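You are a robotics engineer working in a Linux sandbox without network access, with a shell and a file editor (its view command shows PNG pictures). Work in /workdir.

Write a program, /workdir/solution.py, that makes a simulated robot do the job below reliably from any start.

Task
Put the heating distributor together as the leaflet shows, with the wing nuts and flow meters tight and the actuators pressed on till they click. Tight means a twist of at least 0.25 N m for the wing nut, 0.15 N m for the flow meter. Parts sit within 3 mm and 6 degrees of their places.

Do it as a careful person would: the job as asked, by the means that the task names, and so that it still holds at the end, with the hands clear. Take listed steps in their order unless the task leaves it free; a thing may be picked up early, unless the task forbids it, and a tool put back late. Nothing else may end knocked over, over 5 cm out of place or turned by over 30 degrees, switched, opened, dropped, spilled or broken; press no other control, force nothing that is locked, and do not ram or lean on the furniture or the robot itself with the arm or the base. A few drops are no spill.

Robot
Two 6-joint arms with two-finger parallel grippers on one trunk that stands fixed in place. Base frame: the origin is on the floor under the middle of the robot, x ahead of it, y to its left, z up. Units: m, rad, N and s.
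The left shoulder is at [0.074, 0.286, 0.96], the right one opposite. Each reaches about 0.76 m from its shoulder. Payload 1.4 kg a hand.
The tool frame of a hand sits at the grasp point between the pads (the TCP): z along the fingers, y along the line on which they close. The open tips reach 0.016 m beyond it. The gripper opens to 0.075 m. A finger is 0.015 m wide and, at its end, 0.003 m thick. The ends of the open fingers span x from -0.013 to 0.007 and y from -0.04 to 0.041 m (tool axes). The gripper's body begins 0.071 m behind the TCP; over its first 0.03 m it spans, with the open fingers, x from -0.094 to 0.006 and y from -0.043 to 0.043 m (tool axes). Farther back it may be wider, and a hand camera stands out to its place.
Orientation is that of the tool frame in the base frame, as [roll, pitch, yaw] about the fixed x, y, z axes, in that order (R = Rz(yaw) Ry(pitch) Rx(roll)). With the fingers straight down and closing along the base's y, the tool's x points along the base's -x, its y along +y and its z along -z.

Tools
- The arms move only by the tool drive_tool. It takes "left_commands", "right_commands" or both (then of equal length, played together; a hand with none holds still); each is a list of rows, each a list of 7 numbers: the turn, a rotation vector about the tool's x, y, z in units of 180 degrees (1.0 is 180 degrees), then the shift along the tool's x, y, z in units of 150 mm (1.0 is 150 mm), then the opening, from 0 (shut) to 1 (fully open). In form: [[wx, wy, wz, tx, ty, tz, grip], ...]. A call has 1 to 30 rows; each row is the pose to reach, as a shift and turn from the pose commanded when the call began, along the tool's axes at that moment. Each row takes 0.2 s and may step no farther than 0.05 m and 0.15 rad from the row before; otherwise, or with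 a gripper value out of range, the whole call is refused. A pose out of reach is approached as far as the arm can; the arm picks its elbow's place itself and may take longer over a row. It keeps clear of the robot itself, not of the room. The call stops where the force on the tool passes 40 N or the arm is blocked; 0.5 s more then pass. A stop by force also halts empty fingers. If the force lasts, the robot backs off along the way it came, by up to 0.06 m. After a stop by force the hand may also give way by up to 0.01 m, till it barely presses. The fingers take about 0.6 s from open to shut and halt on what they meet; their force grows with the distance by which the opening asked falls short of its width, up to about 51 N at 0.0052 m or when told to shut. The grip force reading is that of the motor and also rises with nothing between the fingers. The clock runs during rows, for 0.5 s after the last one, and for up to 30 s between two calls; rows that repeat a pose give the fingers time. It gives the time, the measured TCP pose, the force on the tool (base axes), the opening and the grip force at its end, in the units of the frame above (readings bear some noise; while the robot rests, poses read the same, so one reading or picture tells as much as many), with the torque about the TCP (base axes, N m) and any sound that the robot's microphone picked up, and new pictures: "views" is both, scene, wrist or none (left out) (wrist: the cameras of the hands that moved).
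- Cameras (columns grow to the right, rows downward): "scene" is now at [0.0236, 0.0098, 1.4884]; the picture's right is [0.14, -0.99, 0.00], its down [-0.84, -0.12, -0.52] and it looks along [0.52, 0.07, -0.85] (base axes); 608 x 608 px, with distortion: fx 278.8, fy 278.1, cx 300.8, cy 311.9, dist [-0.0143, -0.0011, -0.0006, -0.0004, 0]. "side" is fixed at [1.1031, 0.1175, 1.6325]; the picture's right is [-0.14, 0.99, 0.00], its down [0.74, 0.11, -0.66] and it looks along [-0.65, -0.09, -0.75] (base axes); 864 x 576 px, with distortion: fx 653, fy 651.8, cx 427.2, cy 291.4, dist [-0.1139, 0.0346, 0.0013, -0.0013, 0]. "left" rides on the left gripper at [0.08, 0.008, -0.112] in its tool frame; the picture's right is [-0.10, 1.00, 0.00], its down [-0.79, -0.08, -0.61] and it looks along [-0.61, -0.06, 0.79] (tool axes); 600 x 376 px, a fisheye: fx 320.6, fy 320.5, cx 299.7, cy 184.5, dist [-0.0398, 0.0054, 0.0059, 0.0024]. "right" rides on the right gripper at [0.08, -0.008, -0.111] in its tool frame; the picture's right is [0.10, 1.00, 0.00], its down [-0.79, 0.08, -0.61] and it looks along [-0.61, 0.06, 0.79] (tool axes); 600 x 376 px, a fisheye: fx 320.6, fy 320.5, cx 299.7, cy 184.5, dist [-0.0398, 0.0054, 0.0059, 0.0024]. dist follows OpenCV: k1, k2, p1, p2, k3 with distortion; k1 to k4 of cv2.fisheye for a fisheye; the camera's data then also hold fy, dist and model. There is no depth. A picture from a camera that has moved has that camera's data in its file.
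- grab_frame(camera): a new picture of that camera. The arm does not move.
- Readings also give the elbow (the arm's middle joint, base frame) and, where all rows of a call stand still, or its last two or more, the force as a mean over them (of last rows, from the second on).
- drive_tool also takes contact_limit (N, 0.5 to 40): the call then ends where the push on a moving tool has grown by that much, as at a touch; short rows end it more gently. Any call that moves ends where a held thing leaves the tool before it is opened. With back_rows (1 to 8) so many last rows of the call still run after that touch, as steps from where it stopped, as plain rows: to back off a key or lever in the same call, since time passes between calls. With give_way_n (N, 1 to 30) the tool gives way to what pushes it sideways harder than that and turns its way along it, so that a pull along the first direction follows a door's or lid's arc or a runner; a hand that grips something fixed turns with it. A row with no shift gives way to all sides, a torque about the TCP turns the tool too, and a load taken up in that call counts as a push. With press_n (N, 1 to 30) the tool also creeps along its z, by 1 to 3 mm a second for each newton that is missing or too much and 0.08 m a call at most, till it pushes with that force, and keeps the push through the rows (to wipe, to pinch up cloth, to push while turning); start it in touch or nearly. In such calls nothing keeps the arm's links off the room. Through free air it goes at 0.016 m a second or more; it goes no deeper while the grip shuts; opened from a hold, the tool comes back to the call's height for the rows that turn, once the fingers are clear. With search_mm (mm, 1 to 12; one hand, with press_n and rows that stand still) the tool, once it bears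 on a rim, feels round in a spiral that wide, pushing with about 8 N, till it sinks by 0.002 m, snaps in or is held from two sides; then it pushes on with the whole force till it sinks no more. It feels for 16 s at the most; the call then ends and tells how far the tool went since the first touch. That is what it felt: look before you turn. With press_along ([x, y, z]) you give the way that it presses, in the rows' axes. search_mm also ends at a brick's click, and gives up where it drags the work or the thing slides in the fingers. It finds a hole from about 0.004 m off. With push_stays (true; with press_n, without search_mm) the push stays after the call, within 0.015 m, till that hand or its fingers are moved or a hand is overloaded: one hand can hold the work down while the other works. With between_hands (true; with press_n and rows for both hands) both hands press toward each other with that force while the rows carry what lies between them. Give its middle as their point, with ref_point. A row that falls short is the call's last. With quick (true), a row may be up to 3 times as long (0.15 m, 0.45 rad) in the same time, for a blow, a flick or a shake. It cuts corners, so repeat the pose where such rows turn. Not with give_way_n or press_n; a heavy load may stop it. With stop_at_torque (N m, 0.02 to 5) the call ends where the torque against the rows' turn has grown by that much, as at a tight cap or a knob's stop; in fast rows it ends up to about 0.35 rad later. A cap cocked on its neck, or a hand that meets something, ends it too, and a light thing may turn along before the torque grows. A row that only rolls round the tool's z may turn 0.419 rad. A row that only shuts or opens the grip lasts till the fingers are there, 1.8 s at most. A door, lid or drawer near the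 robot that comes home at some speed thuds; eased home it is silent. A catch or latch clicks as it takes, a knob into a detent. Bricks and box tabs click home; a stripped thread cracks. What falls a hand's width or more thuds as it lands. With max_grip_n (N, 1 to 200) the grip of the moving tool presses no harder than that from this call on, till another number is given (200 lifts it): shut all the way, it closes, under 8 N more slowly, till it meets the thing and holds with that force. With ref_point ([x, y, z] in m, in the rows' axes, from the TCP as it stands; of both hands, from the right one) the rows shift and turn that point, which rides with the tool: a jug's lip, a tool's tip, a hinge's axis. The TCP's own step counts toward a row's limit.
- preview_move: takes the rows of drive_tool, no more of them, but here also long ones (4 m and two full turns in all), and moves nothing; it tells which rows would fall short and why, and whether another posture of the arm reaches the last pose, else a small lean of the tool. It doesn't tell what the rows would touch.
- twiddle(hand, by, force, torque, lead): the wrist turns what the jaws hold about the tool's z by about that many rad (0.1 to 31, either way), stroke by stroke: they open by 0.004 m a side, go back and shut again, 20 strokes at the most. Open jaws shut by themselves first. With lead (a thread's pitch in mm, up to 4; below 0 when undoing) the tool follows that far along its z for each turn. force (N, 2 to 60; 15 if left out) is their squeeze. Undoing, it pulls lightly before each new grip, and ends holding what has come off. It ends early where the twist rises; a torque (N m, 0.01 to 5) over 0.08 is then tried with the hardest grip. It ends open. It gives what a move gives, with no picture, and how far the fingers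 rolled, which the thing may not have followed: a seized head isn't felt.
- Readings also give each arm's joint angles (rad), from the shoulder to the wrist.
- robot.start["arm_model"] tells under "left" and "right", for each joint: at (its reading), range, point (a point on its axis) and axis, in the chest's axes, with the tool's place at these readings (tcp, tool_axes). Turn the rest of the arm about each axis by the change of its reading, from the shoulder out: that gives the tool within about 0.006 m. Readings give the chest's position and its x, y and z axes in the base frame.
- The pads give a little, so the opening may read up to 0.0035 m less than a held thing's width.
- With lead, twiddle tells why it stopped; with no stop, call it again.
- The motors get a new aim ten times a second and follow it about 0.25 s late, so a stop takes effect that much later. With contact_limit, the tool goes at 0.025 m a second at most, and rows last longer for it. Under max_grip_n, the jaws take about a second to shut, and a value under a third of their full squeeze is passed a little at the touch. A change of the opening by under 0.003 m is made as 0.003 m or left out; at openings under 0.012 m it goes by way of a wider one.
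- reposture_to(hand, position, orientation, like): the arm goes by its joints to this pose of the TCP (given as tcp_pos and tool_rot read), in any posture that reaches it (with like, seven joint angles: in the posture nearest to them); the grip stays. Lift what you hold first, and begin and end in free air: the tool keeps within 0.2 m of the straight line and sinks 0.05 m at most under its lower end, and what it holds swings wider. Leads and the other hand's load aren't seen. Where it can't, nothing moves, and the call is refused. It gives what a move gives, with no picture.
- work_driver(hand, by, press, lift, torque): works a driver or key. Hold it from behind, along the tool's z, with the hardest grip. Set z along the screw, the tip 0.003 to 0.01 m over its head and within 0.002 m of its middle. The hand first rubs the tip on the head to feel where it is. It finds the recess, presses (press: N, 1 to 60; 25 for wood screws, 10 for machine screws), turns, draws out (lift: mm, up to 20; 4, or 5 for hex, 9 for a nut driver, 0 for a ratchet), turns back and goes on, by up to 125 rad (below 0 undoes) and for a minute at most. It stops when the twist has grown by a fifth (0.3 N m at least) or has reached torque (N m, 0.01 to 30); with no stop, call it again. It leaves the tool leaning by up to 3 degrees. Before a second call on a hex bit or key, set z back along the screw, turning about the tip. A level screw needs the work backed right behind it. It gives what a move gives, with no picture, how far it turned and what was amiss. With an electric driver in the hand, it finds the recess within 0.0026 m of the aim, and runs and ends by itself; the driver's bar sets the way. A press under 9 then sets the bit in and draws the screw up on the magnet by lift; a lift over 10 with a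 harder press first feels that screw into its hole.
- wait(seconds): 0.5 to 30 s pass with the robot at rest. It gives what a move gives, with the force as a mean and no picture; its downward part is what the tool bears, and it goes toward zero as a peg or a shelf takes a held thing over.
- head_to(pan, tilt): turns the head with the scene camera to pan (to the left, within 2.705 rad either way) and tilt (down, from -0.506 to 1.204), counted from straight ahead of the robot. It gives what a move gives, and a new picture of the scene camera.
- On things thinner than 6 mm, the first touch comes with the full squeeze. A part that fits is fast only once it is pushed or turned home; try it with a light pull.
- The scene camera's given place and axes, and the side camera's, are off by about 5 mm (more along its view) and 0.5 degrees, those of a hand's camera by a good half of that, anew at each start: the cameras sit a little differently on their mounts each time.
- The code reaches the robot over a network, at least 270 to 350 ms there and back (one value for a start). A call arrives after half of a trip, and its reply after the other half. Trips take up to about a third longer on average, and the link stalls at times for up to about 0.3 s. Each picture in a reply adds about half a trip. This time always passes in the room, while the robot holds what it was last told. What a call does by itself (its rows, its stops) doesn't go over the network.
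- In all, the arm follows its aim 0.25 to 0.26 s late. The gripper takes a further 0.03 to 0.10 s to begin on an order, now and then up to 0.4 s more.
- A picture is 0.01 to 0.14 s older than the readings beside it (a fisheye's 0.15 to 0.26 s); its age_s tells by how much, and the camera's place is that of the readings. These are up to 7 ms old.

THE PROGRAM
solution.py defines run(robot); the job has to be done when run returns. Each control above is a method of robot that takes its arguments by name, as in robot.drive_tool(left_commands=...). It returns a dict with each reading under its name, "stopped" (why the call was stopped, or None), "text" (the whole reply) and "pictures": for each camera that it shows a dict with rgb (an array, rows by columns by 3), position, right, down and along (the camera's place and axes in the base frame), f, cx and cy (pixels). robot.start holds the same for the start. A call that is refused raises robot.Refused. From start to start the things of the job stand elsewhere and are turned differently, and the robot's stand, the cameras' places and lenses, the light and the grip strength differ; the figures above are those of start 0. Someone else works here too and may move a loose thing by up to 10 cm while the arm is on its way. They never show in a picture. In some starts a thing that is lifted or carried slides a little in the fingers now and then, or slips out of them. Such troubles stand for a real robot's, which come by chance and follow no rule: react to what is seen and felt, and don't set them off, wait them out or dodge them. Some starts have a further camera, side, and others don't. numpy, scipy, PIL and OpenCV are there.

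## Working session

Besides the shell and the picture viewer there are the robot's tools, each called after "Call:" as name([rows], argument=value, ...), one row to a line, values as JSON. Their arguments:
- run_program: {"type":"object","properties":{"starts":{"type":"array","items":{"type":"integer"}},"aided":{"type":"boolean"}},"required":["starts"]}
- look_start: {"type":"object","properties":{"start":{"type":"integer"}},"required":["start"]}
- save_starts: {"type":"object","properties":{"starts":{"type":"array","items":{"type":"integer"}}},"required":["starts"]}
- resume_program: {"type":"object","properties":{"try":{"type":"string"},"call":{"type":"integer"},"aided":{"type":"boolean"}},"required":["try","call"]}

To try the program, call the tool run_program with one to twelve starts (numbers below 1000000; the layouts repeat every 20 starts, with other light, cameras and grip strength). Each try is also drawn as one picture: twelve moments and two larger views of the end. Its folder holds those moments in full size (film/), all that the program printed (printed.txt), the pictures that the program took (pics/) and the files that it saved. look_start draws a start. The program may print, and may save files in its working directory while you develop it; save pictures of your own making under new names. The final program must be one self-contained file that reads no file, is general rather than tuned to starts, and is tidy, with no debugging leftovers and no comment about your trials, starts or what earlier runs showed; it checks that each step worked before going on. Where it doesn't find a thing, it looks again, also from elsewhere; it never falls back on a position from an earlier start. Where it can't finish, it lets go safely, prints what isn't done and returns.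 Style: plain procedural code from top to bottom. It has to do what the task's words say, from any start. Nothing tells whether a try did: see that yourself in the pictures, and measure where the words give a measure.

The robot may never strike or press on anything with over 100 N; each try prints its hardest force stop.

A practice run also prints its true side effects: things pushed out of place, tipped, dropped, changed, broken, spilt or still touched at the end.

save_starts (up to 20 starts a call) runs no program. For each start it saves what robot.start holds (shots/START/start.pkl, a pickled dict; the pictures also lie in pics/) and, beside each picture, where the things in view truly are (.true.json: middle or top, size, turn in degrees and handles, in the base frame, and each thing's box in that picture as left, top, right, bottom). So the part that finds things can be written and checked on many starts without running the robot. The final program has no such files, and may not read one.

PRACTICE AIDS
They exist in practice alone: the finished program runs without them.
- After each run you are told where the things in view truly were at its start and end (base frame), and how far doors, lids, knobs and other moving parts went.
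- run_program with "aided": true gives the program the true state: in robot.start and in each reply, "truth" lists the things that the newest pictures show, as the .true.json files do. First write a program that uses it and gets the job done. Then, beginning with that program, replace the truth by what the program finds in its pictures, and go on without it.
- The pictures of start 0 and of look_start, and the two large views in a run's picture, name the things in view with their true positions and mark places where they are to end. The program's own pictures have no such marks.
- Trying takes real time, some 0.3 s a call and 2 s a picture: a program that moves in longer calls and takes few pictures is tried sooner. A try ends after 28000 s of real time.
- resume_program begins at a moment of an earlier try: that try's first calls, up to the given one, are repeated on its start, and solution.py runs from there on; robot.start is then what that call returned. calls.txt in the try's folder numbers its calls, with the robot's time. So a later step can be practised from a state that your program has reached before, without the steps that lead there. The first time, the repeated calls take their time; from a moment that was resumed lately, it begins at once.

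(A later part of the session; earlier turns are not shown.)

```bash
cd /workdir; cat src/p3b_match.py src/p3c_find.py
```

```text
# ---------------------------------------------------------------- searching a picture for a shape

def matches(view):
    """How well each stuff explains each pixel, from 0 to 1."""
    if view.match is None:
        tint = tints(255 * view.linear ** (1 / 2.2))
        sample = tint[::4, ::4].reshape(-1, 3)
        woody = sample[(np.abs(sample - [0.14, -0.28, 4.8]) < [0.13, 0.14, 0.7]).all(1)]
        if len(woody) > 1200 or view.camera not in S.balance:
            S.balance[view.camera] = np.median(np.vstack([woody, [0.12, -0.22, 4.8]]), 0).astype(np.float32)
        tint -= S.balance[view.camera]
        misfit = np.array([np.square((tint - mean) / spread) @ np.ones(3, np.float32) for mean, spread in zip(TINT, SPREAD)])
        view.match = np.exp((misfit.min(0) - misfit) / 4)
    return view.match


def gains(view, *left_out):
    """How much better each stuff explains each pixel than the table, the floor and the known things do."""
    rows, columns = view.rgb.shape[:2]
    at = np.stack(np.meshgrid(np.arange(1, columns + 2, 3), np.arange(1, rows + 2, 3)), -1)
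    eye, directions = view.pose[:3, 3], rays(view, at.reshape(-1, 2))
    depth, stuff = cast(scene_around(view, *left_out), eye, directions)
    ground = eye + directions * (TABLE - eye[2]) / np.minimum(directions[:, 2:], -1e-3)
    stuff[np.isinf(depth) & (on_map(S.table, ground) < -0.01)] = STEEL
    stuff = stuff.reshape(at.shape[:2]).repeat(3, 0).repeat(3, 1)[:rows, :columns]
    match = matches(view)
    explained = np.max([match[k] * cv2.dilate(np.uint8(stuff == k), np.ones((3, 3))) for k in np.unique(stuff)], 0)
    gain = np.where(stuff == WOOD, match - explained, np.maximum(match - 1.4 * explained, -0.4) * (stuff != HAND))
    return np.pad(gain[:, 1:-1, 1:-1], ((0, 0), (1, 1), (1, 1)))


def template(view, form, where):
    """Points on a shape and just round it as the camera sees it, with their stuffs and weights."""
    eye, corners = view.pose[:3, 3], apply(where, form.corners)
    ahead = corners.mean(0) - eye
    across = unit(np.cross(ahead, where[:3, np.argmax(form.high - form.low)] + 0.01 * Z))
    axes = np.array([across, unit(np.cross(ahead, across))])
    flat = (corners - eye) @ axes.T * (ahead @ ahead / np.maximum((corners - eye) @ ahead, 0.3 * ahead @ ahead))[:, None]
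    pitch = np.sqrt(np.prod(np.ptp(flat, axis=0)) / 500)
    grid = np.stack(np.meshgrid(*[np.arange(low - 3 * pitch, high + 3 * pitch, pitch)
                                  for low, high in zip(flat.min(0), flat.max(0))]), -1)
    directions = unit(ahead + grid.reshape(-1, 2) @ axes)
    depth, stuff = cast([(form, where)], eye, directions)
    spread = cv2.dilate(stuff.reshape(grid.shape[:2]).astype(np.uint8), np.ones((5, 5))).ravel()
    inside, ring = stuff != WOOD, (stuff == WOOD) & (spread != WOOD)
    stuff = np.where(inside, stuff, spread)
    weight = inside / np.sqrt(np.bincount(stuff[inside], minlength=len(TINT)) + 1)[stuff]
    weight = 0.6 * weight / weight.sum() - 0.4 * ring / ring.sum()
    points = eye + directions * np.where(np.isfinite(depth), depth, ahead @ ahead / (directions @ ahead))[:, None]
    return points[weight != 0], stuff[weight != 0], weight[weight != 0]


def slide(view, gain, form, guess, reach, count):
    """The best score, at most 1, of a pose slid over the table by up to `reach`, and that pose."""
    points, stuff, weight = template(view, form, guess)
    at = pixels(view, points)
    flow = np.stack([(pixels(view, points + 0.001 * axis) - at) / 0.001 for axis in (X, Y)])
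    steps = np.linspace(-reach, reach, count) if count > 1 else np.zeros(1)
    shifts = np.stack(np.meshgrid(steps, steps), -1).reshape(-1, 2)
    column, row = np.moveaxis(np.rint(at + np.tensordot(shifts, flow, 1)).astype(int), -1, 0)
    scores = gain[stuff, row.clip(0, gain.shape[1] - 1), column.clip(0, gain.shape[2] - 1)] @ weight
    return scores.max(), pose(np.r_[shifts[scores.argmax()], 0]) @ guess


def search(view, gain, form, guesses, reach, turn):
    """The best (score, pose) near guesses that lie `turn` apart in heading."""
    stride = 0.3 * np.sort(form.high - form.low)[1]
    found = [slide(view, gain, form, guess, reach, 2 * int(reach / stride + 0.99) + 1) for guess in guesses]
    for keep, part in ((4, 1 / 3), (1, 1 / 9)):
        found = [slide(view, gain, form, turned_about(where, centre_of(form, where), k * part * turn), 4 * part * stride, 9)
                 for _, where in sorted(found, key=lambda pair: -pair[0])[:keep] for k in (-1, 0, 1)]
    return max(found, key=lambda pair: pair[0])


# ---------------------------------------------------------------- finding things

ON_SIDE = np.array([[0, 0, 1], [1, 0, 0], [0, 1, 0.0]])
BARS, SMALL = ('red bar', 'blue bar'), ('nut', 'meter', 'actuator')
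# For each kind: how many there are, the stuff and size of the patch that marks one, and how far off its middle may be.
KINDS = {'stand': (1, BLUE, 0.03, 0.07), 'leaflet': (1, WHITE, 0.09, 0.12), 'red bar': (1, BRASS, 0.05, 0.12),
         'blue bar': (1, BRASS, 0.05, 0.12), 'rest': (1, BEECH, 0.05, 0.06), 'holder': (1, BEECH, 0.03, 0.035),
         'strap': (2, STEEL, 0.015, 0.05), 'actuator': (3, WHITE, 0.013, 0.015), 'meter': (3, RED, 0.008, 0.014),
         'nut': (2, STEEL, 0.008, 0.012)}
CELL = 0.003
GROUND = np.stack(np.meshgrid(np.arange(0.1, 0.95, CELL), np.arange(-0.7, 1.0, CELL), [TABLE], indexing='ij'), -1)[:, :, 0]


def postures(kind):
    """The ways in which a thing comes to rest, the usual one first: rotations and heights of its origin."""
    high = SHAPES[kind].high
    if kind in BARS:
        return [(np.eye(3), 0.047), (spin(0, np.pi / 2), 0.023), (spin(0, -np.pi / 2), 0.023)]
    if kind in SMALL:
        return [(ON_SIDE, high[1]), (np.eye(3), 0), (spin(0, np.pi), high[2])][:2 if kind == 'meter' else 3]
    if kind == 'strap':
        return [(np.eye(3), 0), (spin(1, np.pi), high[2]), (spin(1, np.pi / 2), high[0])]
    return [(np.eye(3), 0)]


def laid(kind, centre, azimuth, posture=0, level=TABLE):
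    """Pose of a thing at rest with its middle over a point."""
    rotation, height = postures(kind)[posture]
    rotation = spin(2, azimuth) @ rotation
    return pose(np.r_[(centre - centre_of(SHAPES[kind], pose(rotation=rotation)))[:2], level + height], rotation)


def from_above(view, picture, height=0.0):
    """A picture laid out over the cells of the ground."""
    points = GROUND + Z * height
    return cv2.remap(picture, pixels(view, points).astype(np.float32), None, cv2.INTER_LINEAR) * in_frame(view, points, 1)


def on_map(cells, points):
    index = np.rint((points[..., :2] - GROUND[0, 0, :2]) / CELL).astype(int).clip(0, np.array(cells.shape) - 1)
    return cells[index[..., 0], index[..., 1]]


def opened(cells, size):
    return ndimage.maximum_filter(ndimage.minimum_filter(cells, round(size / CELL)), round(size / CELL))


def map_table(view):
    """Note for each cell of the ground how far inside the table's front and left edges it lies."""
    wood = from_above(view, matches(view)[WOOD])

    def profile(direction, cells):
        depth = GROUND @ direction - (GROUND[cells] @ direction).min()
        return depth, np.bincount((depth[cells] / CELL).astype(int), wood[cells] - 0.12)

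    def rise(turn):
        return ndimage.gaussian_filter1d(profile(spin(2, turn)[:, 0], near)[1], 2, order=1, mode='nearest')

    near = (np.linalg.norm(GROUND[..., :2] - [0.3, 0], axis=-1) < 0.6) & (GROUND[..., 0] < 0.6)
    turn = max(np.arange(-0.3, 0.31, 0.01), key=lambda angle: rise(angle).max())
    behind = profile(spin(2, turn)[:, 0], near)[0] - CELL * rise(turn).argmax() - 0.011
    along, amount = profile(spin(2, turn)[:, 1], (behind > 0) & (behind < 0.55))
    fall = ndimage.gaussian_filter1d(amount, 2, order=1) * (np.abs(np.arange(len(amount)) - np.cumsum(amount).argmax()) < 18)
    S.table = np.minimum(behind, CELL * fall.argmin() - along)


def patches(view, gain, kind, count):
    """Where patches of a kind's stuff and size lie on the table within the arms' work, the clearest first."""
    _, stuff, size, _ = KINDS[kind]
    above = from_above(view, gain[stuff].clip(0, 1) ** 3, min(0.1, SHAPES[kind].high[2]) / 2)
    clear = ndimage.gaussian_filter(above, size / CELL) - ndimage.gaussian_filter(above, 2.5 * size / CELL)
    peaks = (clear == ndimage.maximum_filter(clear, int(3 * size / CELL))) & (clear > 0.003) & (S.table > (-0.05 if kind in BARS else 0.003))
    spots = GROUND[peaks][np.argsort(-clear[peaks])]
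    spots = spots[spots[:, 0] < (0.95 if kind == 'leaflet' else 0.88)]
    for stand in things_of('stand'):
        spots = spots[np.abs(spots[:, 1] - stand.pose[1, 3]) < {'leaflet': 0.3, 'holder': 0.45}.get(kind, 0.62)]
    for leaflet in things_of('leaflet'):
        inside = apply(inverse(leaflet.pose), spots)
        spots = spots[(np.abs(inside[:, 0]) > 0.22) | (inside[:, 1] < 0.005)]
    return list(spots[:count]) + [middle(bar) for bar in things_of(*BARS) if kind in BARS and bar.place is None]


def match_at(view, gain, kind, centre, reach, ways=(0,)):
    """The best (score, pose) of a kind near a point, in any heading."""
    count = 64 if kind in BARS else 18 if kind in SMALL else 32
    guesses = [laid(kind, centre, 2 * np.pi * k / count, posture) for k in range(count) for posture in ways]
    guesses = [guess for guess in guesses if kind != 'leaflet' or guess[0, 1] > 0.85]
    return search(view, gain, SHAPES[kind], guesses, reach, 2 * np.pi / count)


def candidates(view, kind, count, ways=(0,), left_out=()):
    """Distinct (score, pose) pairs of a kind in a picture, the best first."""
    gain, kept = gains(view, *left_out), []
    found = [match_at(view, gain, kind, spot, KINDS[kind][3], ways) for spot in patches(view, gain, kind, count)]
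    for score, where in sorted(found, key=lambda pair: -pair[0]):
        if all(np.linalg.norm(centre_of(SHAPES[kind], where) - centre_of(SHAPES[kind], other)) > 0.02 for _, other in kept):
            kept.append((score, where))
    return kept


def survey(view):
    """Take stock of the table from the head's picture."""
    map_table(view)
    for kind in ('stand', 'leaflet'):
        thing = add_thing(kind, candidates(view, kind, 3)[0][1])
        thing.pose = fit_thing(view, thing, (0.01, 0.01, 1e-4, 1e-4, 1e-4, 0.06), (6, 4, 3, 2, 2)).pose
    for _ in BARS:
        found = [(*pair, kind) for kind in BARS if not things_of(kind) for pair in candidates(view, kind, 3, range(3))]
        _, where, kind = max(found, key=lambda entry: entry[0])
        add_thing(kind, where)
    beneath = [levelled(bar.pose) @ pose((0, y, 0)) for bar in things_of(*BARS) for y in (-0.044, 0.044)]
    add_thing('rest', search(view, gains(view), SHAPES['rest'], beneath, 0.01, 0.1)[1])
    for kind in ('holder', 'strap', 'actuator', 'meter', 'nut'):
        for _, where in candidates(view, kind, KINDS[kind][0] + 5)[:KINDS[kind][0]]:
            add_thing(kind, where)


def map_clutter(view):
    """Note for each cell of the ground how far it is from anything big that is no part of this job."""
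    foreign = from_above(view, np.float32((gains(view).max(0) > 0.5) & (matches(view)[WOOD] < 0.25))) > 0.5
    pieces = ndimage.label(opened(~opened(~foreign, 0.015) & (S.table > 0), 0.033))[0]
    S.clutter = CELL * ndimage.distance_transform_edt((pieces == 0) | (np.bincount(pieces.ravel())[pieces] * CELL ** 2 < 0.003))


def in_sight(view, thing, where):
    """The share of a thing at a pose that a picture would show."""
    points = apply(where, load_points(thing.kind))[::3]
    sight = points - view.pose[:3, 3]
    hidden = cast(scene_around(view, thing), view.pose[:3, 3], unit(sight))[0] < np.linalg.norm(sight, axis=1) - 0.008
    return np.mean(in_frame(view, points) & ~hidden)


def confirm(view, gain, thing, guess):
    """Fit a thing that rests at about a guessed pose, and rate the fit; 1 or more is convincing."""
    up = np.abs(guess[2, :3])
    loose = 3 if thing.kind in BARS else 1
    doubt = np.r_[0.004 + (0.0015 * loose - 0.004) * up, 0.015 * loose + 0.08 * up]
    found = fit_thing(view, thing, doubt, (8, 5, 3, 2, 2), guess)
    found.score = slide(view, gain, thing.shape, found.pose, 0, 1)[0] / max(0.45, in_sight(view, thing, found.pose))
    found.rating = min(found.share / 0.4, found.hits / 22, found.score / (0.1 if thing.kind in BARS else 0.3),
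                       (found.share + found.score) / (0.8 if thing.kind in BARS else 1))
    return found


def locate(view, thing):
    """Refit a loose thing in a hand's picture. Returns whether it lies there, or close by."""
    gain, centre = gains(view, thing), middle(thing)
    found = confirm(view, gain, thing, thing.pose)
    for way in range(len(postures(thing.kind))):
        if found.rating < 1.3 or thing.seen == 1 and way == 0:
            spots = [centre] + [spot for spot in patches(view, gain, thing.kind, 4) if 0.02 < np.linalg.norm(spot - centre) < 0.15]
            for spot in spots:
                other = confirm(view, gain, thing, match_at(view, gain, thing.kind, spot, max(0.025, KINDS[thing.kind][3]), [way])[1])
                if other.rating >= 1 and (found.rating < 1 or other.share + other.score > found.share + found.score + 0.1):
                    found = other
    say('locate', thing.kind, '%.2f %.2f %d' % (found.share, found.score, found.hits), err(thing.pose, found.pose))
    if found.rating >= 1:
        thing.pose, thing.seen = found.pose, np.linalg.norm(found.pose[:3, 3] - view.pose[:3, 3])
    return found.rating >= 1


def observe(view, *left_out):
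    """Refit the loose things that a hand's picture shows better than earlier ones did."""
    for thing in things_of('holder', 'strap', *BARS, *SMALL):
        distance = np.linalg.norm(middle(thing) - view.pose[:3, 3])
        if thing.place is None and thing not in left_out + (S.arm[view.camera].load,):
            if distance < min(0.4, thing.seen - 0.03) and in_sight(view, thing, thing.pose) > 0.8:
                locate(view, thing)
```

```bash
cd /workdir; cat src/p4_plan.py src/p5_calib.py
```

```text
# ---------------------------------------------------------------- keeping clear

PARKED = {hand: np.array([yaw, -0.3, 1.9, 1.1, 0, 0]) for hand, yaw in zip(HANDS, (1.3, -1.3))}


def hand_points(width):
    """Points on the hand at an opening, and the room that each needs."""
    return hand_points_mm(3 * int(np.ceil(width / 0.003 - 0.01)))


@functools.lru_cache(None)
def hand_points_mm(width):
    fingers = skin(finger_shape(width), 0.005)
    tips = [(x, side * (width / 2000 + y), z) for side in (-1, 1) for x, y, z in ((.006, .003, .016), (-.0075, .002, .0145))]
    fingers = np.vstack([fingers, tips])
    body = np.vstack([skin(palm_shape(width), 0.016), skin(CAMERA, 0.016)])
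    return np.vstack([fingers, body]), np.r_[0.001 + 0.05 * (0.016 - fingers[:, 2]), np.full(len(body), 0.007)]


@functools.lru_cache(None)
def load_points(kind):
    return skin(SHAPES[kind], 0.012 if 'bar' in kind else 0.006)


def arm_points(hand, q, width):
    tool, points, _ = chain(hand, q)
    near, room = hand_points(width)
    links = [np.linspace(points[2], points[3], 8), np.linspace(points[3], points[4], 3),
             np.linspace(points[4], apply(tool, (-0.044, 0, -0.125)), 3)]
    return np.vstack([apply(tool, near)] + links), np.r_[room, np.full(14, 0.045)]


def spare(form, points, room, enough=0.03):
    """The least spare room between a shape and points in its frame."""
    near = np.maximum(form.low - points, points - form.high).max(1) - room < enough
    if not near.any():
        return enough
    beyond = points[near] @ form.planes[:, :3].T + form.planes[:, 3]
    return min(enough, (np.maximum.reduceat(beyond, form.first, axis=1).min(1) - room[near]).min())


def gap(points, room, left_out=(), enough=0.03, floor=TABLE):
    """The least spare room between points and the table, the trunk and the things."""
    room = np.broadcast_to(room, len(points))
    least = min((points[:, 2] - room).min() - floor, spare(TRUNK, points, room + 0.012, enough))
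    least = min(least, (np.maximum(on_map(S.clutter, points), points[:, 2] - TABLE - 0.04) - room).min())
    low, high = points.min(0) - room.max() - enough, points.max(0) + room.max() + enough
    for thing in S.things:
        corners = apply(thing.pose, thing.shape.corners)
        if (corners.max(0) > low).all() and (corners.min(0) < high).all() and thing not in left_out:
            least = spare(thing.shape, (points - thing.pose[:3, 3]) @ thing.pose[:3, :3], room, least)
    return least


def lies_free(thing, where):
    """Whether a thing can be laid down at a pose."""
    points = apply(where, load_points(thing.kind))
    feet = points[points[:, 2] < TABLE + 0.012]
    return on_map(S.table, feet).min() > 0.005 and gap(points + Z * np.clip(TABLE + 0.013 - points[:, 2:], 0, 1), 0.012, [thing]) > 0


def free_spots(thing):
    """Places on the table, near an arm, with nothing close by."""
    spots = np.array(list(itertools.product(np.arange(0.22, 0.66, 0.025), np.arange(-0.5, 0.7, 0.035), [TABLE + 0.03])))
    return [spot for spot in spots[on_map(S.table, spots) > 0.02] if min(radius(hand, spot) for hand in HANDS) < 0.58
            and gap(spot[None] - 0.0001 * Z, 0.029, [thing]) > 0]


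def arm_gap(hand, q, width, left_out=()):
    return gap(*arm_points(hand, q, width), left_out)


def travel_gap(hand, q):
    """Spare room round the arm and its load."""
    arm = S.arm[hand]
    if arm.load is None:
        return arm_gap(hand, q, max(arm.width, opening(hand)))
    points, room = arm_points(hand, q, opening(hand))
    carried = apply(forward(hand, q) @ arm.hold, load_points(arm.load.kind))
    return gap(np.vstack([points, carried]), np.r_[room, np.full(len(carried), 0.002)], [arm.load])


def sweep(hand, start, goal, stride):
    """Evenly spaced joint positions after `start` up to `goal`, with the tool about `stride` apart."""
    count = int(max(np.abs(goal - start) * [0.5, 0.4, 0.35, 0.3, 0.25, 0.25]) / stride) + 1
    return list(np.linspace(start, goal, count + 1)[1:])


def route(hand, goal, margin=0.02):
    """Corners of a way to a joint position that keeps `margin` clear, or as clear as its ends are."""
    start = joints(hand)
    ends = [(forward(hand, q)[:3, 3], travel_gap(hand, q) - 0.002) for q in (start, goal)]

    def passable(a, b):
        for q in sweep(hand, a, b, 0.015):
            point = forward(hand, q)[:3, 3]
            if travel_gap(hand, q) < min([margin] + [spare + 0.2 * np.linalg.norm(point - end) for end, spare in ends]):
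                return False
        return True

    def ways_out(q):
        tool = forward(hand, q)
        outs = [solve_joints(hand, lifted(backed(tool, back), up), 0.05)
                for back, up in ((0, 0.04), (0.05, 0), (0, 0.09), (0.06, 0.06), (0, 0.15), (0.1, 0.1))]
        outs += [q + [0, -0.4, 0.3, 0, 0, 0], q + [0, -0.7, 0.5, 0, 0, 0]]
        return [q] + [out for out in outs if out is not None and slack(hand, out) > 0.05 and passable(q, out)]

    if passable(start, goal):
        return [start, goal]
    pairs = sorted(itertools.product(ways_out(start), ways_out(goal)),
                   key=lambda pair: np.abs(np.diff([start, *pair, goal], axis=0)).max(1).sum())
    for a, b in pairs:
        if passable(a, b):
            return [start, a, b, goal]
    for a, b in pairs[::-1] * 3:
        between = (a + b) / 2 + S.random.normal(0, 0.3, 6) + [0, -0.3, 0, 0, 0, 0]
        if slack(hand, between) > 0.05 and passable(a, between) and passable(between, b):
            return [start, a, between, b, goal]
    raise Setback('no clear way for the %s arm' % hand)


def travel(hand, goal, margin=0.02, width=None):
    """Go to a joint position, round whatever is in the way."""
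    arm = S.arm[hand]
    if goal is not PARKED[hand]:
        park(HANDS[hand == 'left'])
    corners = route(hand, goal, margin)
    stride = 0.035 if arm.load is None else 0.022
    path = [q for a, b in zip(corners, corners[1:]) if b is not a for q in sweep(hand, a, b, stride)]
    if not follow(hand, path[:-1] + sweep(hand, ([corners[0]] + path)[-2], goal, stride / 2.5), width):
        raise Setback('the %s arm was stopped on its way' % hand)


def park(hand):
    if np.abs(joints(hand) - PARKED[hand]).max() > 0.2:
        travel(hand, PARKED[hand], 0.028)


# ---------------------------------------------------------------- calibration on the stand

def viewpoint(hand, target, distance, roll, tilt, swing=0.0):
    """Joint position with a point in the open part of the hand camera's picture, or None."""
    rotation = pointing(bearing(hand, target) + swing, tilt, roll)
    sight = np.array([0.08, 0, -0.112]) + distance * unit(np.array([-0.33, 0, 1]))
    return solve_joints(hand, pose(target - rotation @ sight, rotation), 0.2)


def refit_arms(sightings):
    """Find each arm's joint offsets and base shift, and the stand's place, that explain the pictures of it best."""
    stand = things_of('stand')[0]
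    spread = np.r_[np.tile([0.015, 0.012, 0.012, 0.06, 0.04, 0.07, 0.003, 0.003, 0.003], 2), 0.008, 0.008, 0.015]
    usual = np.array([0, 0.3, 1.6, 1.24, 0, 0])

    def misfit(unknown):
        values = unknown * spread
        for hand, own in zip(HANDS, values[:18].reshape(2, 9)):
            S.arm[hand].offset = own[:6]
            S.arm[hand].shift = own[6:] + (forward(hand, usual) - forward(hand, usual + own[:6]))[:3, 3]
        stand.pose = S.stand_seen @ from_vector([values[18], values[19], 0, 0, 0, values[20]])
        rows = [unknown]
        for view, seen, weight in sightings:
            arm = S.arm[view.camera]
            camera = forward(view.camera, view.joints + arm.offset) @ arm.mount @ view.mount
            rows.append(weight @ to_vector(inverse(camera @ seen) @ stand.pose))
        return np.concatenate(rows)

    misfit(least_squares(misfit, np.zeros(21), loss='soft_l1', f_scale=2).x)


def sight_stand(view, stand, unsure):
    """Fit the stand in a hand picture; while `unsure`, from guesses all round its expected place."""
    turns = [(0, 0)] + [(a, b) for a in (-0.11, 0, 0.11) for b in (-0.11, 0, 0.11) if unsure and (a or b)]
    fits = []
    for a, b in turns:
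        guess = view.pose @ from_vector([0, 0, 0, a, b, 0]) @ inverse(view.pose) @ stand.pose
        sighting = (view, stand.shape, np.eye(4), view.screens)
        fits.append(fit([sighting], guess, [0.02] * 3 + [0.06] * 3, (24, 20, 16, 12, 8, 5, 3, 2, 2)))
        if fits[-1].share > 0.6:
            break
    return max(fits, key=lambda found: found.hits)


def calibrate():
    """Learn where the hands truly are from pictures of the stand's coloured panels and of the fingers."""
    stand, sightings = things_of('stand')[0], []
    S.stand_seen = stand.pose
    for hand in sorted(HANDS, key=lambda name: radius(name, stand.pose[:3, 3])):
        views = []
        for roll, swing in [(0, 0), (0.7, 0.4), (1.5, -0.3), (0.4, -0.5), (-0.4, 0.5), (-1.5, 0.3), (-0.8, -0.4),
                            (0, 0.1), (1, 0), (-1, 0), (0.2, 0.3), (-0.2, -0.3)]:
            tilts = np.arange(0, 1.3, 0.15)[::1 if len(views) % 2 else -1]
            spots = (viewpoint(hand, stand.pose[:3, 3], distance, roll, tilt, swing)
                     for distance in (0.27, 0.32, 0.38, 0.45) for tilt in tilts)
            least = 0.05 if len(views) < 2 else 0.025
            q = next((q for q in spots if q is not None and gap(*arm_points(hand, q, 0.075), enough=0.06) > least), None)
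            if q is None or len(views) == 8:
                continue
            travel(hand, q, 0.028)
            view = look(hand)
            found = sight_stand(view, stand, len(views) < 3)
            snap(view, 'cal')
            if found.share > 0.4 and found.hits > 60:
                spread = 4 * np.linalg.inv(found.information) + np.diag(np.square([0.0012] * 3 + [0.005] * 3))
                sightings.append((view, inverse(view.pose) @ found.pose, np.linalg.cholesky(np.linalg.inv(spread)).T))
                views.append(view)
                refit_arms(sightings)
        if len(views) < 3:
            raise Setback('the %s camera could not make out the stand' % hand)
        for view in views:
            view.pose = view.mount
        fingers = [(view, view.screens[0][0], np.eye(4), [(view.screens[1][0], np.eye(4))]) for view in views]
        S.arm[hand].mount = inverse(fit(fingers, np.eye(4), [0.002] * 3 + [0.004] * 3, (10, 8, 5, 3, 2, 2)).pose)
        refit_arms(sightings)


def look_at(target, roll, distance):
    """A picture of a place from the nearer hand, or None if it cannot get there."""
    hand = min(HANDS, key=lambda name: radius(name, target))
    for farther, tilt in itertools.product((0, 0.06, 0.14), (0, 0.2, 0.4, 0.6, 0.8)):
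        q = viewpoint(hand, target, distance + farther, roll, tilt)
        if q is not None and arm_gap(hand, q, 0.075) > 0.025:
            travel(hand, q, 0.028, 0.075)
            return look(hand)
    return None


def inspect(thing):
    """Look at a loose thing from close by, from several sides if need be. Returns whether it is there."""
    for roll in (0, 1.5, -1.5):
        view = look_at(middle(thing), roll, 0.28 if thing.kind in BARS else 0.22)
        if view:
            there = locate(view, thing)
            observe(view, thing)
            snap(view, 'inspect')
            if there or in_sight(view, thing, thing.pose) > 0.9 and roll:
                return there
    return False


def find_again(thing):
    """Search for a thing that is not where it was: from the head, then with the hands all over the table."""
    ways, last = range(len(postures(thing.kind))), middle(thing)
    for hand in HANDS:
        park(hand)
    view = look('scene')
    snap(view, 'again')
    for _, where in candidates(view, thing.kind, 6, ways, [thing])[:3]:
        thing.pose, thing.seen = where, 1.0
        if inspect(thing):
            return
    spots = np.array(list(itertools.product(np.arange(0.28, 0.8, 0.12), np.arange(-0.45, 0.8, 0.17), [TABLE])))
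    for spot in sorted(spots[on_map(S.table, spots) > 0], key=lambda spot: np.linalg.norm(spot - last))[:20]:
        view = look_at(spot, 0, 0.26)
        for _, where in candidates(view, thing.kind, 3, ways, [thing]) if view else []:
            thing.pose, thing.seen = where, 1.0
            if locate(view, thing):
                return
    raise Setback('the %s is nowhere to be seen' % thing.kind)


def get_bearings():
    """Find everything from the head, calibrate the arms on the stand, then look closely at each part."""
    for hand in HANDS:
        follow(hand, sweep(hand, joints(hand), PARKED[hand], 0.035))
    S.reply = S.robot.head_to(pan=0.2, tilt=1.0)
    view = look('scene')
    survey(view)
    map_clutter(view)
    snap(view, 'head')
    calibrate()
    stand = things_of('stand')[0]
    S.head = stand.pose @ inverse(S.stand_seen)
    view.pose = S.head @ view.pose
    for thing in S.things:
        thing.pose = thing.pose if thing is stand else S.head @ thing.pose
    map_table(view)
    map_clutter(view)
    for thing in sorted(things_of('strap', *BARS, *SMALL), key=lambda thing: middle(thing)[1]):
        if thing.seen > 0.33:
            inspect(thing)
```

```bash
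cd /workdir; cat src/p6_carry.py src/p7_skills.py src/p8_screw.py
```

```text
# ---------------------------------------------------------------- picking and placing

TIPS = np.array([[0.0059, 0, 0.016], [-0.0075, 0, 0.0145]])
GRIP_FORCE = {'red bar': 200, 'blue bar': 200, 'strap': 200, 'nut': 30, 'meter': 40, 'actuator': 40}


def lying(kind, centre, azimuth):
    """Pose of a small part on its side, with its top towards an azimuth."""
    rotation, size = spin(2, azimuth) @ ON_SIDE, SHAPES[kind].high
    return pose(np.r_[centre[:2], TABLE + size[1]] - rotation[:, 2] * size[2] / 2, rotation)


def levelled(where):
    return pose(np.r_[where[:2, 3], TABLE], spin(2, heading(where[:3, 0])))


def tip_grasp(point, rotation, width, cost, frame=np.eye(3)):
    """A grasp with the fingertips' lowest corner at a point; `frame` is the thing's rotation as it lies."""
    corner = min(TIPS, key=lambda tip: (rotation @ tip)[2])
    return SimpleNamespace(tool=pose(rotation=frame.T) @ pose(point - rotation @ corner, rotation), width=width, cost=cost)


@functools.lru_cache(None)
def grasps(kind):
    """Ways to hold a thing: the tool's pose in the thing's frame, the width between the pads, and a cost."""
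    found = []
    for tilt, turn in itertools.product(np.radians(np.arange(-45, 61, 5)), (0, np.pi)):
        if 'bar' in kind:
            found.append(tip_grasp(np.array([-0.012, 0, -0.01]), pointing(turn, tilt), 0.034, abs(tilt)))
            for skew in (-0.25, 0, 0.25):
                rotation = pointing(turn + np.pi / 2 + skew, tilt)
                point = Z * 0.0185 + 0.003 * np.sign(tilt + 0.1) * spin(2, turn + np.pi / 2 + skew)[0:3, 0]
                found.append(tip_grasp(point, rotation, 0.027, 3.5 + 2 * abs(tilt) + 3 * abs(skew)))
        elif kind == 'strap':
            rotation = pointing(turn + np.pi / 2, tilt)
            for along in (-0.045, 0, 0.045):
                point = np.array([0, along + 0.008 * rotation[1, 2], 0.004])
                found.append(tip_grasp(point, rotation, 0.022, 0.5 * abs(tilt) + 30 * abs(along)))
        else:
            along, depth, width = {'nut': (0.017, 0.007, 0.042), 'meter': (0.027, 0.009, 0.026),
                                   'actuator': (0.033, 0.01, 0.04)}[kind]
            found.append(tip_grasp(np.array([along, 0, -depth]), pointing(turn, tilt), width, 0, ON_SIDE))
            length = SHAPES[kind].high[2]
            if tilt >= 0:
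                point = np.array([length / 2, 0, -0.006]) + 0.003 * pointing(turn + np.pi / 2, tilt)[:, 2] * [1, 1, 0]
                found.append(tip_grasp(point, pointing(turn + np.pi / 2, tilt), length, 1.5, ON_SIDE))
    return [grasp for grasp in found if spare(SHAPES[kind], apply(grasp.tool, hand_points(clear_width(grasp))[0]),
                                              hand_points(clear_width(grasp))[1]) > -0.0015]


def clear_width(grasp):
    return min(0.075, grasp.width + 0.018)


def width_round(thing, tool):
    """The opening that fits round a thing which lies askew between the fingers."""
    points = apply(inverse(tool) @ thing.pose, load_points(thing.kind))
    between = (points[:, 0] < 0.012) & (points[:, 0] > 0.7 * points[:, 2] - 0.025) & (points[:, 2] < 0.021)
    return 2 * np.abs(points[between, 1]).max(initial=0) + 0.012


def resting(kind, centre, azimuth):
    """Pose of a thing laid down on the table."""
    if kind in SMALL:
        return lying(kind, centre, azimuth)
    return pose(np.r_[centre[:2], TABLE - SHAPES[kind].low[2]], spin(2, azimuth))


def room_for(hand, grasp, thing, where, width):
    """Spare room for the arm that takes or leaves a thing at a pose."""
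    tool = where @ grasp.tool
    least = 1.0
    for stage in (tool, backed(tool, 0.018), backed(tool, 0.035), lifted(tool, 0.018), lifted(tool, 0.035)):
        points, room = arm_points(hand, solve_many(hand, stage), width)
        if (points[:, 2] - room).min() < TABLE - 0.001:
            return -1.0
        least = min(least, gap(points, room, [thing], 0.008, 0))
        if least < 0:
            break
    return least


def plan_carry(thing, goals):
    """The first step of the cheapest way to bring a thing to one of the goals, laying it down between grasps."""
    stops = [resting(thing.kind, spot, azimuth) for spot in free_spots(thing)
             for azimuth in np.arange(0, 2 * np.pi, np.pi / 6)]
    skews = np.array([0] if 'bar' in thing.kind else [0, 0.25, -0.25, 0.5, -0.5, 0.7, -0.7])
    starts = [turned_about(thing.pose, middle(thing), skew) for skew in skews]
    poses, ends = np.array(starts + goals + stops), slice(len(starts), len(starts) + len(goals))
    ways = list(itertools.product(HANDS, grasps(thing.kind)))
    cost = np.empty((len(poses), len(ways)))
    for k, (hand, grasp) in enumerate(ways):
        tools = poses @ grasp.tool
        margin = np.minimum(slack(hand, solve_many(hand, tools)), slack(hand, solve_many(hand, lifted(tools, 0.035))))
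        cost[:, k] = np.where(margin > 0.08, 2 + grasp.cost / 2 + np.maximum(0, 0.4 - margin) / 0.3, np.inf)
        lowest = apply(grasp.tool, hand_points(0.05)[0]) @ poses[-1, 2, :3] + poses[-1, 2, 3] - hand_points(0.05)[1]
        cost[ends.stop:, k] += np.inf if lowest.min() < TABLE - 0.001 else 0
        cost[1:ends.start, k] += np.inf if thing.kind == 'nut' and grasp.width > 0.03 else 0
        cost[ends, k] += 20 * np.maximum(0, np.arccos(np.clip(-tools[ends, 2, 2], -1, 1)) - 0.9)
    checked, fits = set(), {}
    for _ in range(3000):
        total, steps = np.r_[3 * np.abs(skews), np.full(len(poses) - len(skews), np.inf)], []
        for _ in range(3):
            taken = total[:, None] + cost
            source = taken.argmin(0)
            laid = taken[source, range(len(ways))] + cost
            way = laid.argmin(1)
            total = laid[range(len(poses)), way]
            steps.append((total[ends].copy(), source, way))
            total[:ends.stop] = np.inf
        last = min(range(3), key=lambda n: steps[n][0].min())
        if not np.isfinite(steps[last][0].min()):
            return None
        at, used = ends.start + steps[last][0].argmin(), []
        for _, source, way in steps[last::-1]:
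            used += [(at, way[at]), (source[way[at]], way[at])]
            at = source[way[at]]
        if checked.issuperset(used):
            hand, grasp = ways[used[-1][1]]
            return SimpleNamespace(hand=hand, grasp=grasp, skew=skews[at], goal=poses[used[-2][0]], steps=last + 1)
        for at, k in set(used) - checked:
            checked.add((at, k))
            if at >= ends.stop and at not in fits:
                fits[at] = lies_free(thing, poses[at])
                cost[at] += 0 if fits[at] else np.inf
            if np.isfinite(cost[at, k]):
                hand, grasp = ways[k]
                width = grasp.width + 0.005 if ends.start <= at < ends.stop else clear_width(grasp)
                if 0 < at < ends.start:
                    width = width_round(thing, poses[at] @ grasp.tool)
                room = room_for(hand, grasp, thing, poses[at], width) if width <= 0.075 else -1
                cost[at, k] += np.inf if room < 0 else 6 * (1 - room / 0.008) ** 2
    return None


def locate_stand(view):
    """Refit the stand together with the bars that lie in it."""
    stand = things_of('stand')[0]
    members = [(stand, np.eye(4))] + [(bar, bar.place) for bar in things_of('red bar', 'blue bar') if bar.place is not None]
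    sightings = [(view, thing.shape, relative, scene_around(view, thing)) for thing, relative in members]
    found = fit(sightings, levelled(stand.pose), (0.006, 0.006, 0.004, 0.015, 0.015, 0.03))
    say('stand', round(found.share, 2), found.hits, err(stand.pose, found.pose), mm(np.sqrt(np.diag(np.linalg.inv(found.information)))))
    stand.pose = found.pose
    for thing in S.things:
        if thing.place is not None:
            thing.pose = stand.pose @ thing.place
    return found


def locate_load(view):
    """Refit what the hand holds."""
    arm = S.arm[view.camera]
    thing = arm.load
    doubt = (0.001, 0.0006, 0.001, 0.01, 0.03, 0.01)
    found = fit([(view, thing.shape, arm.hold, view.screens)], view.tool, doubt, (8, 5, 3, 2, 2))
    say('load', round(found.share, 2), found.hits, err(np.eye(4), inverse(view.tool) @ found.pose), mm(np.sqrt(np.diag(np.linalg.inv(found.information)))))
    thing.pose = found.pose @ arm.hold
    arm.hold = inverse(view.tool) @ thing.pose
    return found


def pick(plan, thing):
    hand, grasp, arm = plan.hand, plan.grasp, S.arm[plan.hand]

    def goal():
        return turned_about(thing.pose, middle(thing), plan.skew) @ grasp.tool

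    width = min(0.075, width_round(thing, goal())) if plan.skew else clear_width(grasp)
    travel(hand, solve_many(hand, backed(goal(), 0.04)), width=width)
    for distance, within in ((0.018, 0.002), (0, 0.001)):
        view = look(hand)
        planned = goal()
        there = locate(view, thing)
        snap(view, 'locate')
        if not there or apart(planned, goal())[0] > 0.012 or apart(planned, goal())[1] > 0.2:
            thing.seen = thing.seen if there else 1.0
            raise Setback('the %s is not where it was' % thing.kind)
        shift(hand, backed(goal(), distance), 0.006)
        settle(hand, backed(goal(), distance), 0.01 * Z, goal()[:3, 2], within, (0.0025 if distance == 0 else 0.006, 0.04))
    say('at grasp', err(goal(), tool_pose(hand)))
    arm.hold = inverse(tool_pose(hand)) @ goal() @ inverse(grasp.tool)
    set_jaws(hand, 0, GRIP_FORCE[thing.kind])
    say('closed', opening(hand), S.reply[hand + '_grasp_force'], force(hand))
    if abs(opening(hand) - grasp.width) > 0.005:
        set_jaws(hand, width)
        raise Setback('the fingers missed the ' + thing.kind)
    arm.hold = pose((0, -(arm.hold @ grasp.tool)[1, 3], 0)) @ arm.hold
    arm.load, arm.weight = thing, BAR_WEIGHT * ('bar' in thing.kind)
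    shift(hand, lifted(tool_pose(hand), 0.035), 0.006)
    view = look(hand)
    locate_load(view)
    snap(view, 'held')


def release(hand, clearance=0.012):
    arm = S.arm[hand]
    thing, arm.weight = arm.load, 0
    thing.pose = tool_pose(hand) @ arm.hold
    set_jaws(hand, 0, GRIP_FORCE[thing.kind])
    set_jaws(hand, opening(hand) + clearance)
    arm.load = None
    shift(hand, backed(tool_pose(hand), 0.035), 0.008)


def lay(hand, where):
    arm = S.arm[hand]
    thing, tool = arm.load, where @ inverse(arm.hold)
    travel(hand, solve_many(hand, lifted(tool, 0.03)))
    shift(hand, lifted(tool, -0.003), 0.004, free=False)
    release(hand)
    thing.pose = where
    locate(look(hand), thing)


def fetch(thing, places):
    stand = things_of('stand')[0]
    for _ in range(6):
        if thing.seen == 1 and not inspect(thing):
            find_again(thing)
        plan = plan_carry(thing, [stand.pose @ place for place in places])
        say('plan', thing.kind, plan.hand, plan.steps, plan.skew, plan.grasp.width, deg(np.arccos(-(plan.goal @ plan.grasp.tool)[2, 2])), plan.goal[:3, 3])
        try:
            pick(plan, thing)
        except Setback as trouble:
            say('SETBACK', trouble)
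            continue
        if plan.steps == 1:
            return plan.hand, inverse(stand.pose) @ plan.goal
        lay(plan.hand, plan.goal)


def hover(hand, entry, tip, within, slop=0.03, clearance=0.005):
    """Hold the load's leading point just over its entry pose on the stand, on the arc that the shoulder takes.

    Gives where on the entry's level that arc arrives.
    """
    arm, stand = S.arm[hand], things_of('stand')[0]
    for attempt in range(5):
        view = look(hand)
        locate_load(view)
        locate_stand(view)
        snap(view, 'hover')
        point = apply(arm.hold, tip)
        way = unit(jacobian(hand, joints(hand), apply(stand.pose @ entry, tip))[:3, 1])
        goal = pose(-way * clearance) @ stand.pose @ entry @ inverse(arm.hold)
        before = apply(tool_pose(hand), point)
        say('hover', err(tool_pose(hand) @ arm.hold, goal @ arm.hold), near(arm.load))
        settle(hand, goal, point, way, within, (0.0025, slop))
        if np.linalg.norm(apply(tool_pose(hand), point) - before) < 0.0012:
            break
    now, target = apply(tool_pose(hand), point), apply(stand.pose @ entry, tip)
    return now + way * (target[2] - now[2]) / way[2] - target


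def height_over(hand, where, tip):
    """How far the load's leading point is above its place in a pose on the stand."""
    return apply(tool_pose(hand) @ S.arm[hand].hold, tip)[2] - apply(things_of('stand')[0].pose @ where, tip)[2]


def nod(hand, rise):
    """Raise or lower the hand by the shoulder alone, so that the other joints stay as they are."""
    q = joints(hand)
    turn = rise / jacobian(hand, q, forward(hand, q)[:3, 3])[2, 1]
    follow(hand, [q + np.eye(6)[1] * turn * k / 4 for k in range(1, 5)], free=False)


# ---------------------------------------------------------------- screwing

TURNING_GRIPS = {'nut': [(0.004, 0.052)], 'meter': [(0.019, 0.035), (0.04, 0.024)], 'actuator': [(0.038, 0.049)]}


def grip_at(base, azimuth, tilt, height):
    """Tool pose for an upright part; with a negative tilt the camera is on top."""
    rotation = pointing(azimuth + np.pi * (tilt < 0), tilt)
    point = base + Z * height + 0.011 * rotation[:, 2] * [1, 1, 0] + 0.006 * np.cos(tilt) * rotation[:, 0] * [1, 1, 0] * (tilt >= 0)
    return tip_grasp(point, rotation, 0, 0).tool


def plan_stroke(thing, bases):
    """The widest sweep round an upright part that is free at all of its heights."""
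    best, step = None, np.radians(6)
    for hand, tilt, (height, width) in itertools.product(HANDS, np.radians([0, 15, 25, 35, 42, 50, 57, 65, -25, -40, -55]),
                                                         TURNING_GRIPS[thing.kind]):
        azimuths = bearing(hand, bases[0]) + step * np.arange(-25, 26)
        qs = solve_many(hand, np.array([[grip_at(base, azimuth, tilt, height) for base in bases] for azimuth in azimuths]))
        free, run = slack(hand, qs).min(1) > 0.12, 0
        for k, azimuth in enumerate(azimuths):
            if best and min(free.sum() * step, np.pi) - 0.3 * abs(tilt) - 10 * height < best.score:
                break
            run = run + 1 if free[k] and all(arm_gap(hand, q, width, [thing]) > 0.001 for q in qs[k]) else 0
            sweep = min((run - 1) * step, np.pi)
            if run > 1 and (best is None or sweep - 0.3 * abs(tilt) - 10 * height > best.score):
                best = SimpleNamespace(hand=hand, tilt=tilt, height=height, width=width, first=azimuth, sweep=sweep,
                                       score=sweep - 0.3 * abs(tilt) - 10 * height)
    return best
```

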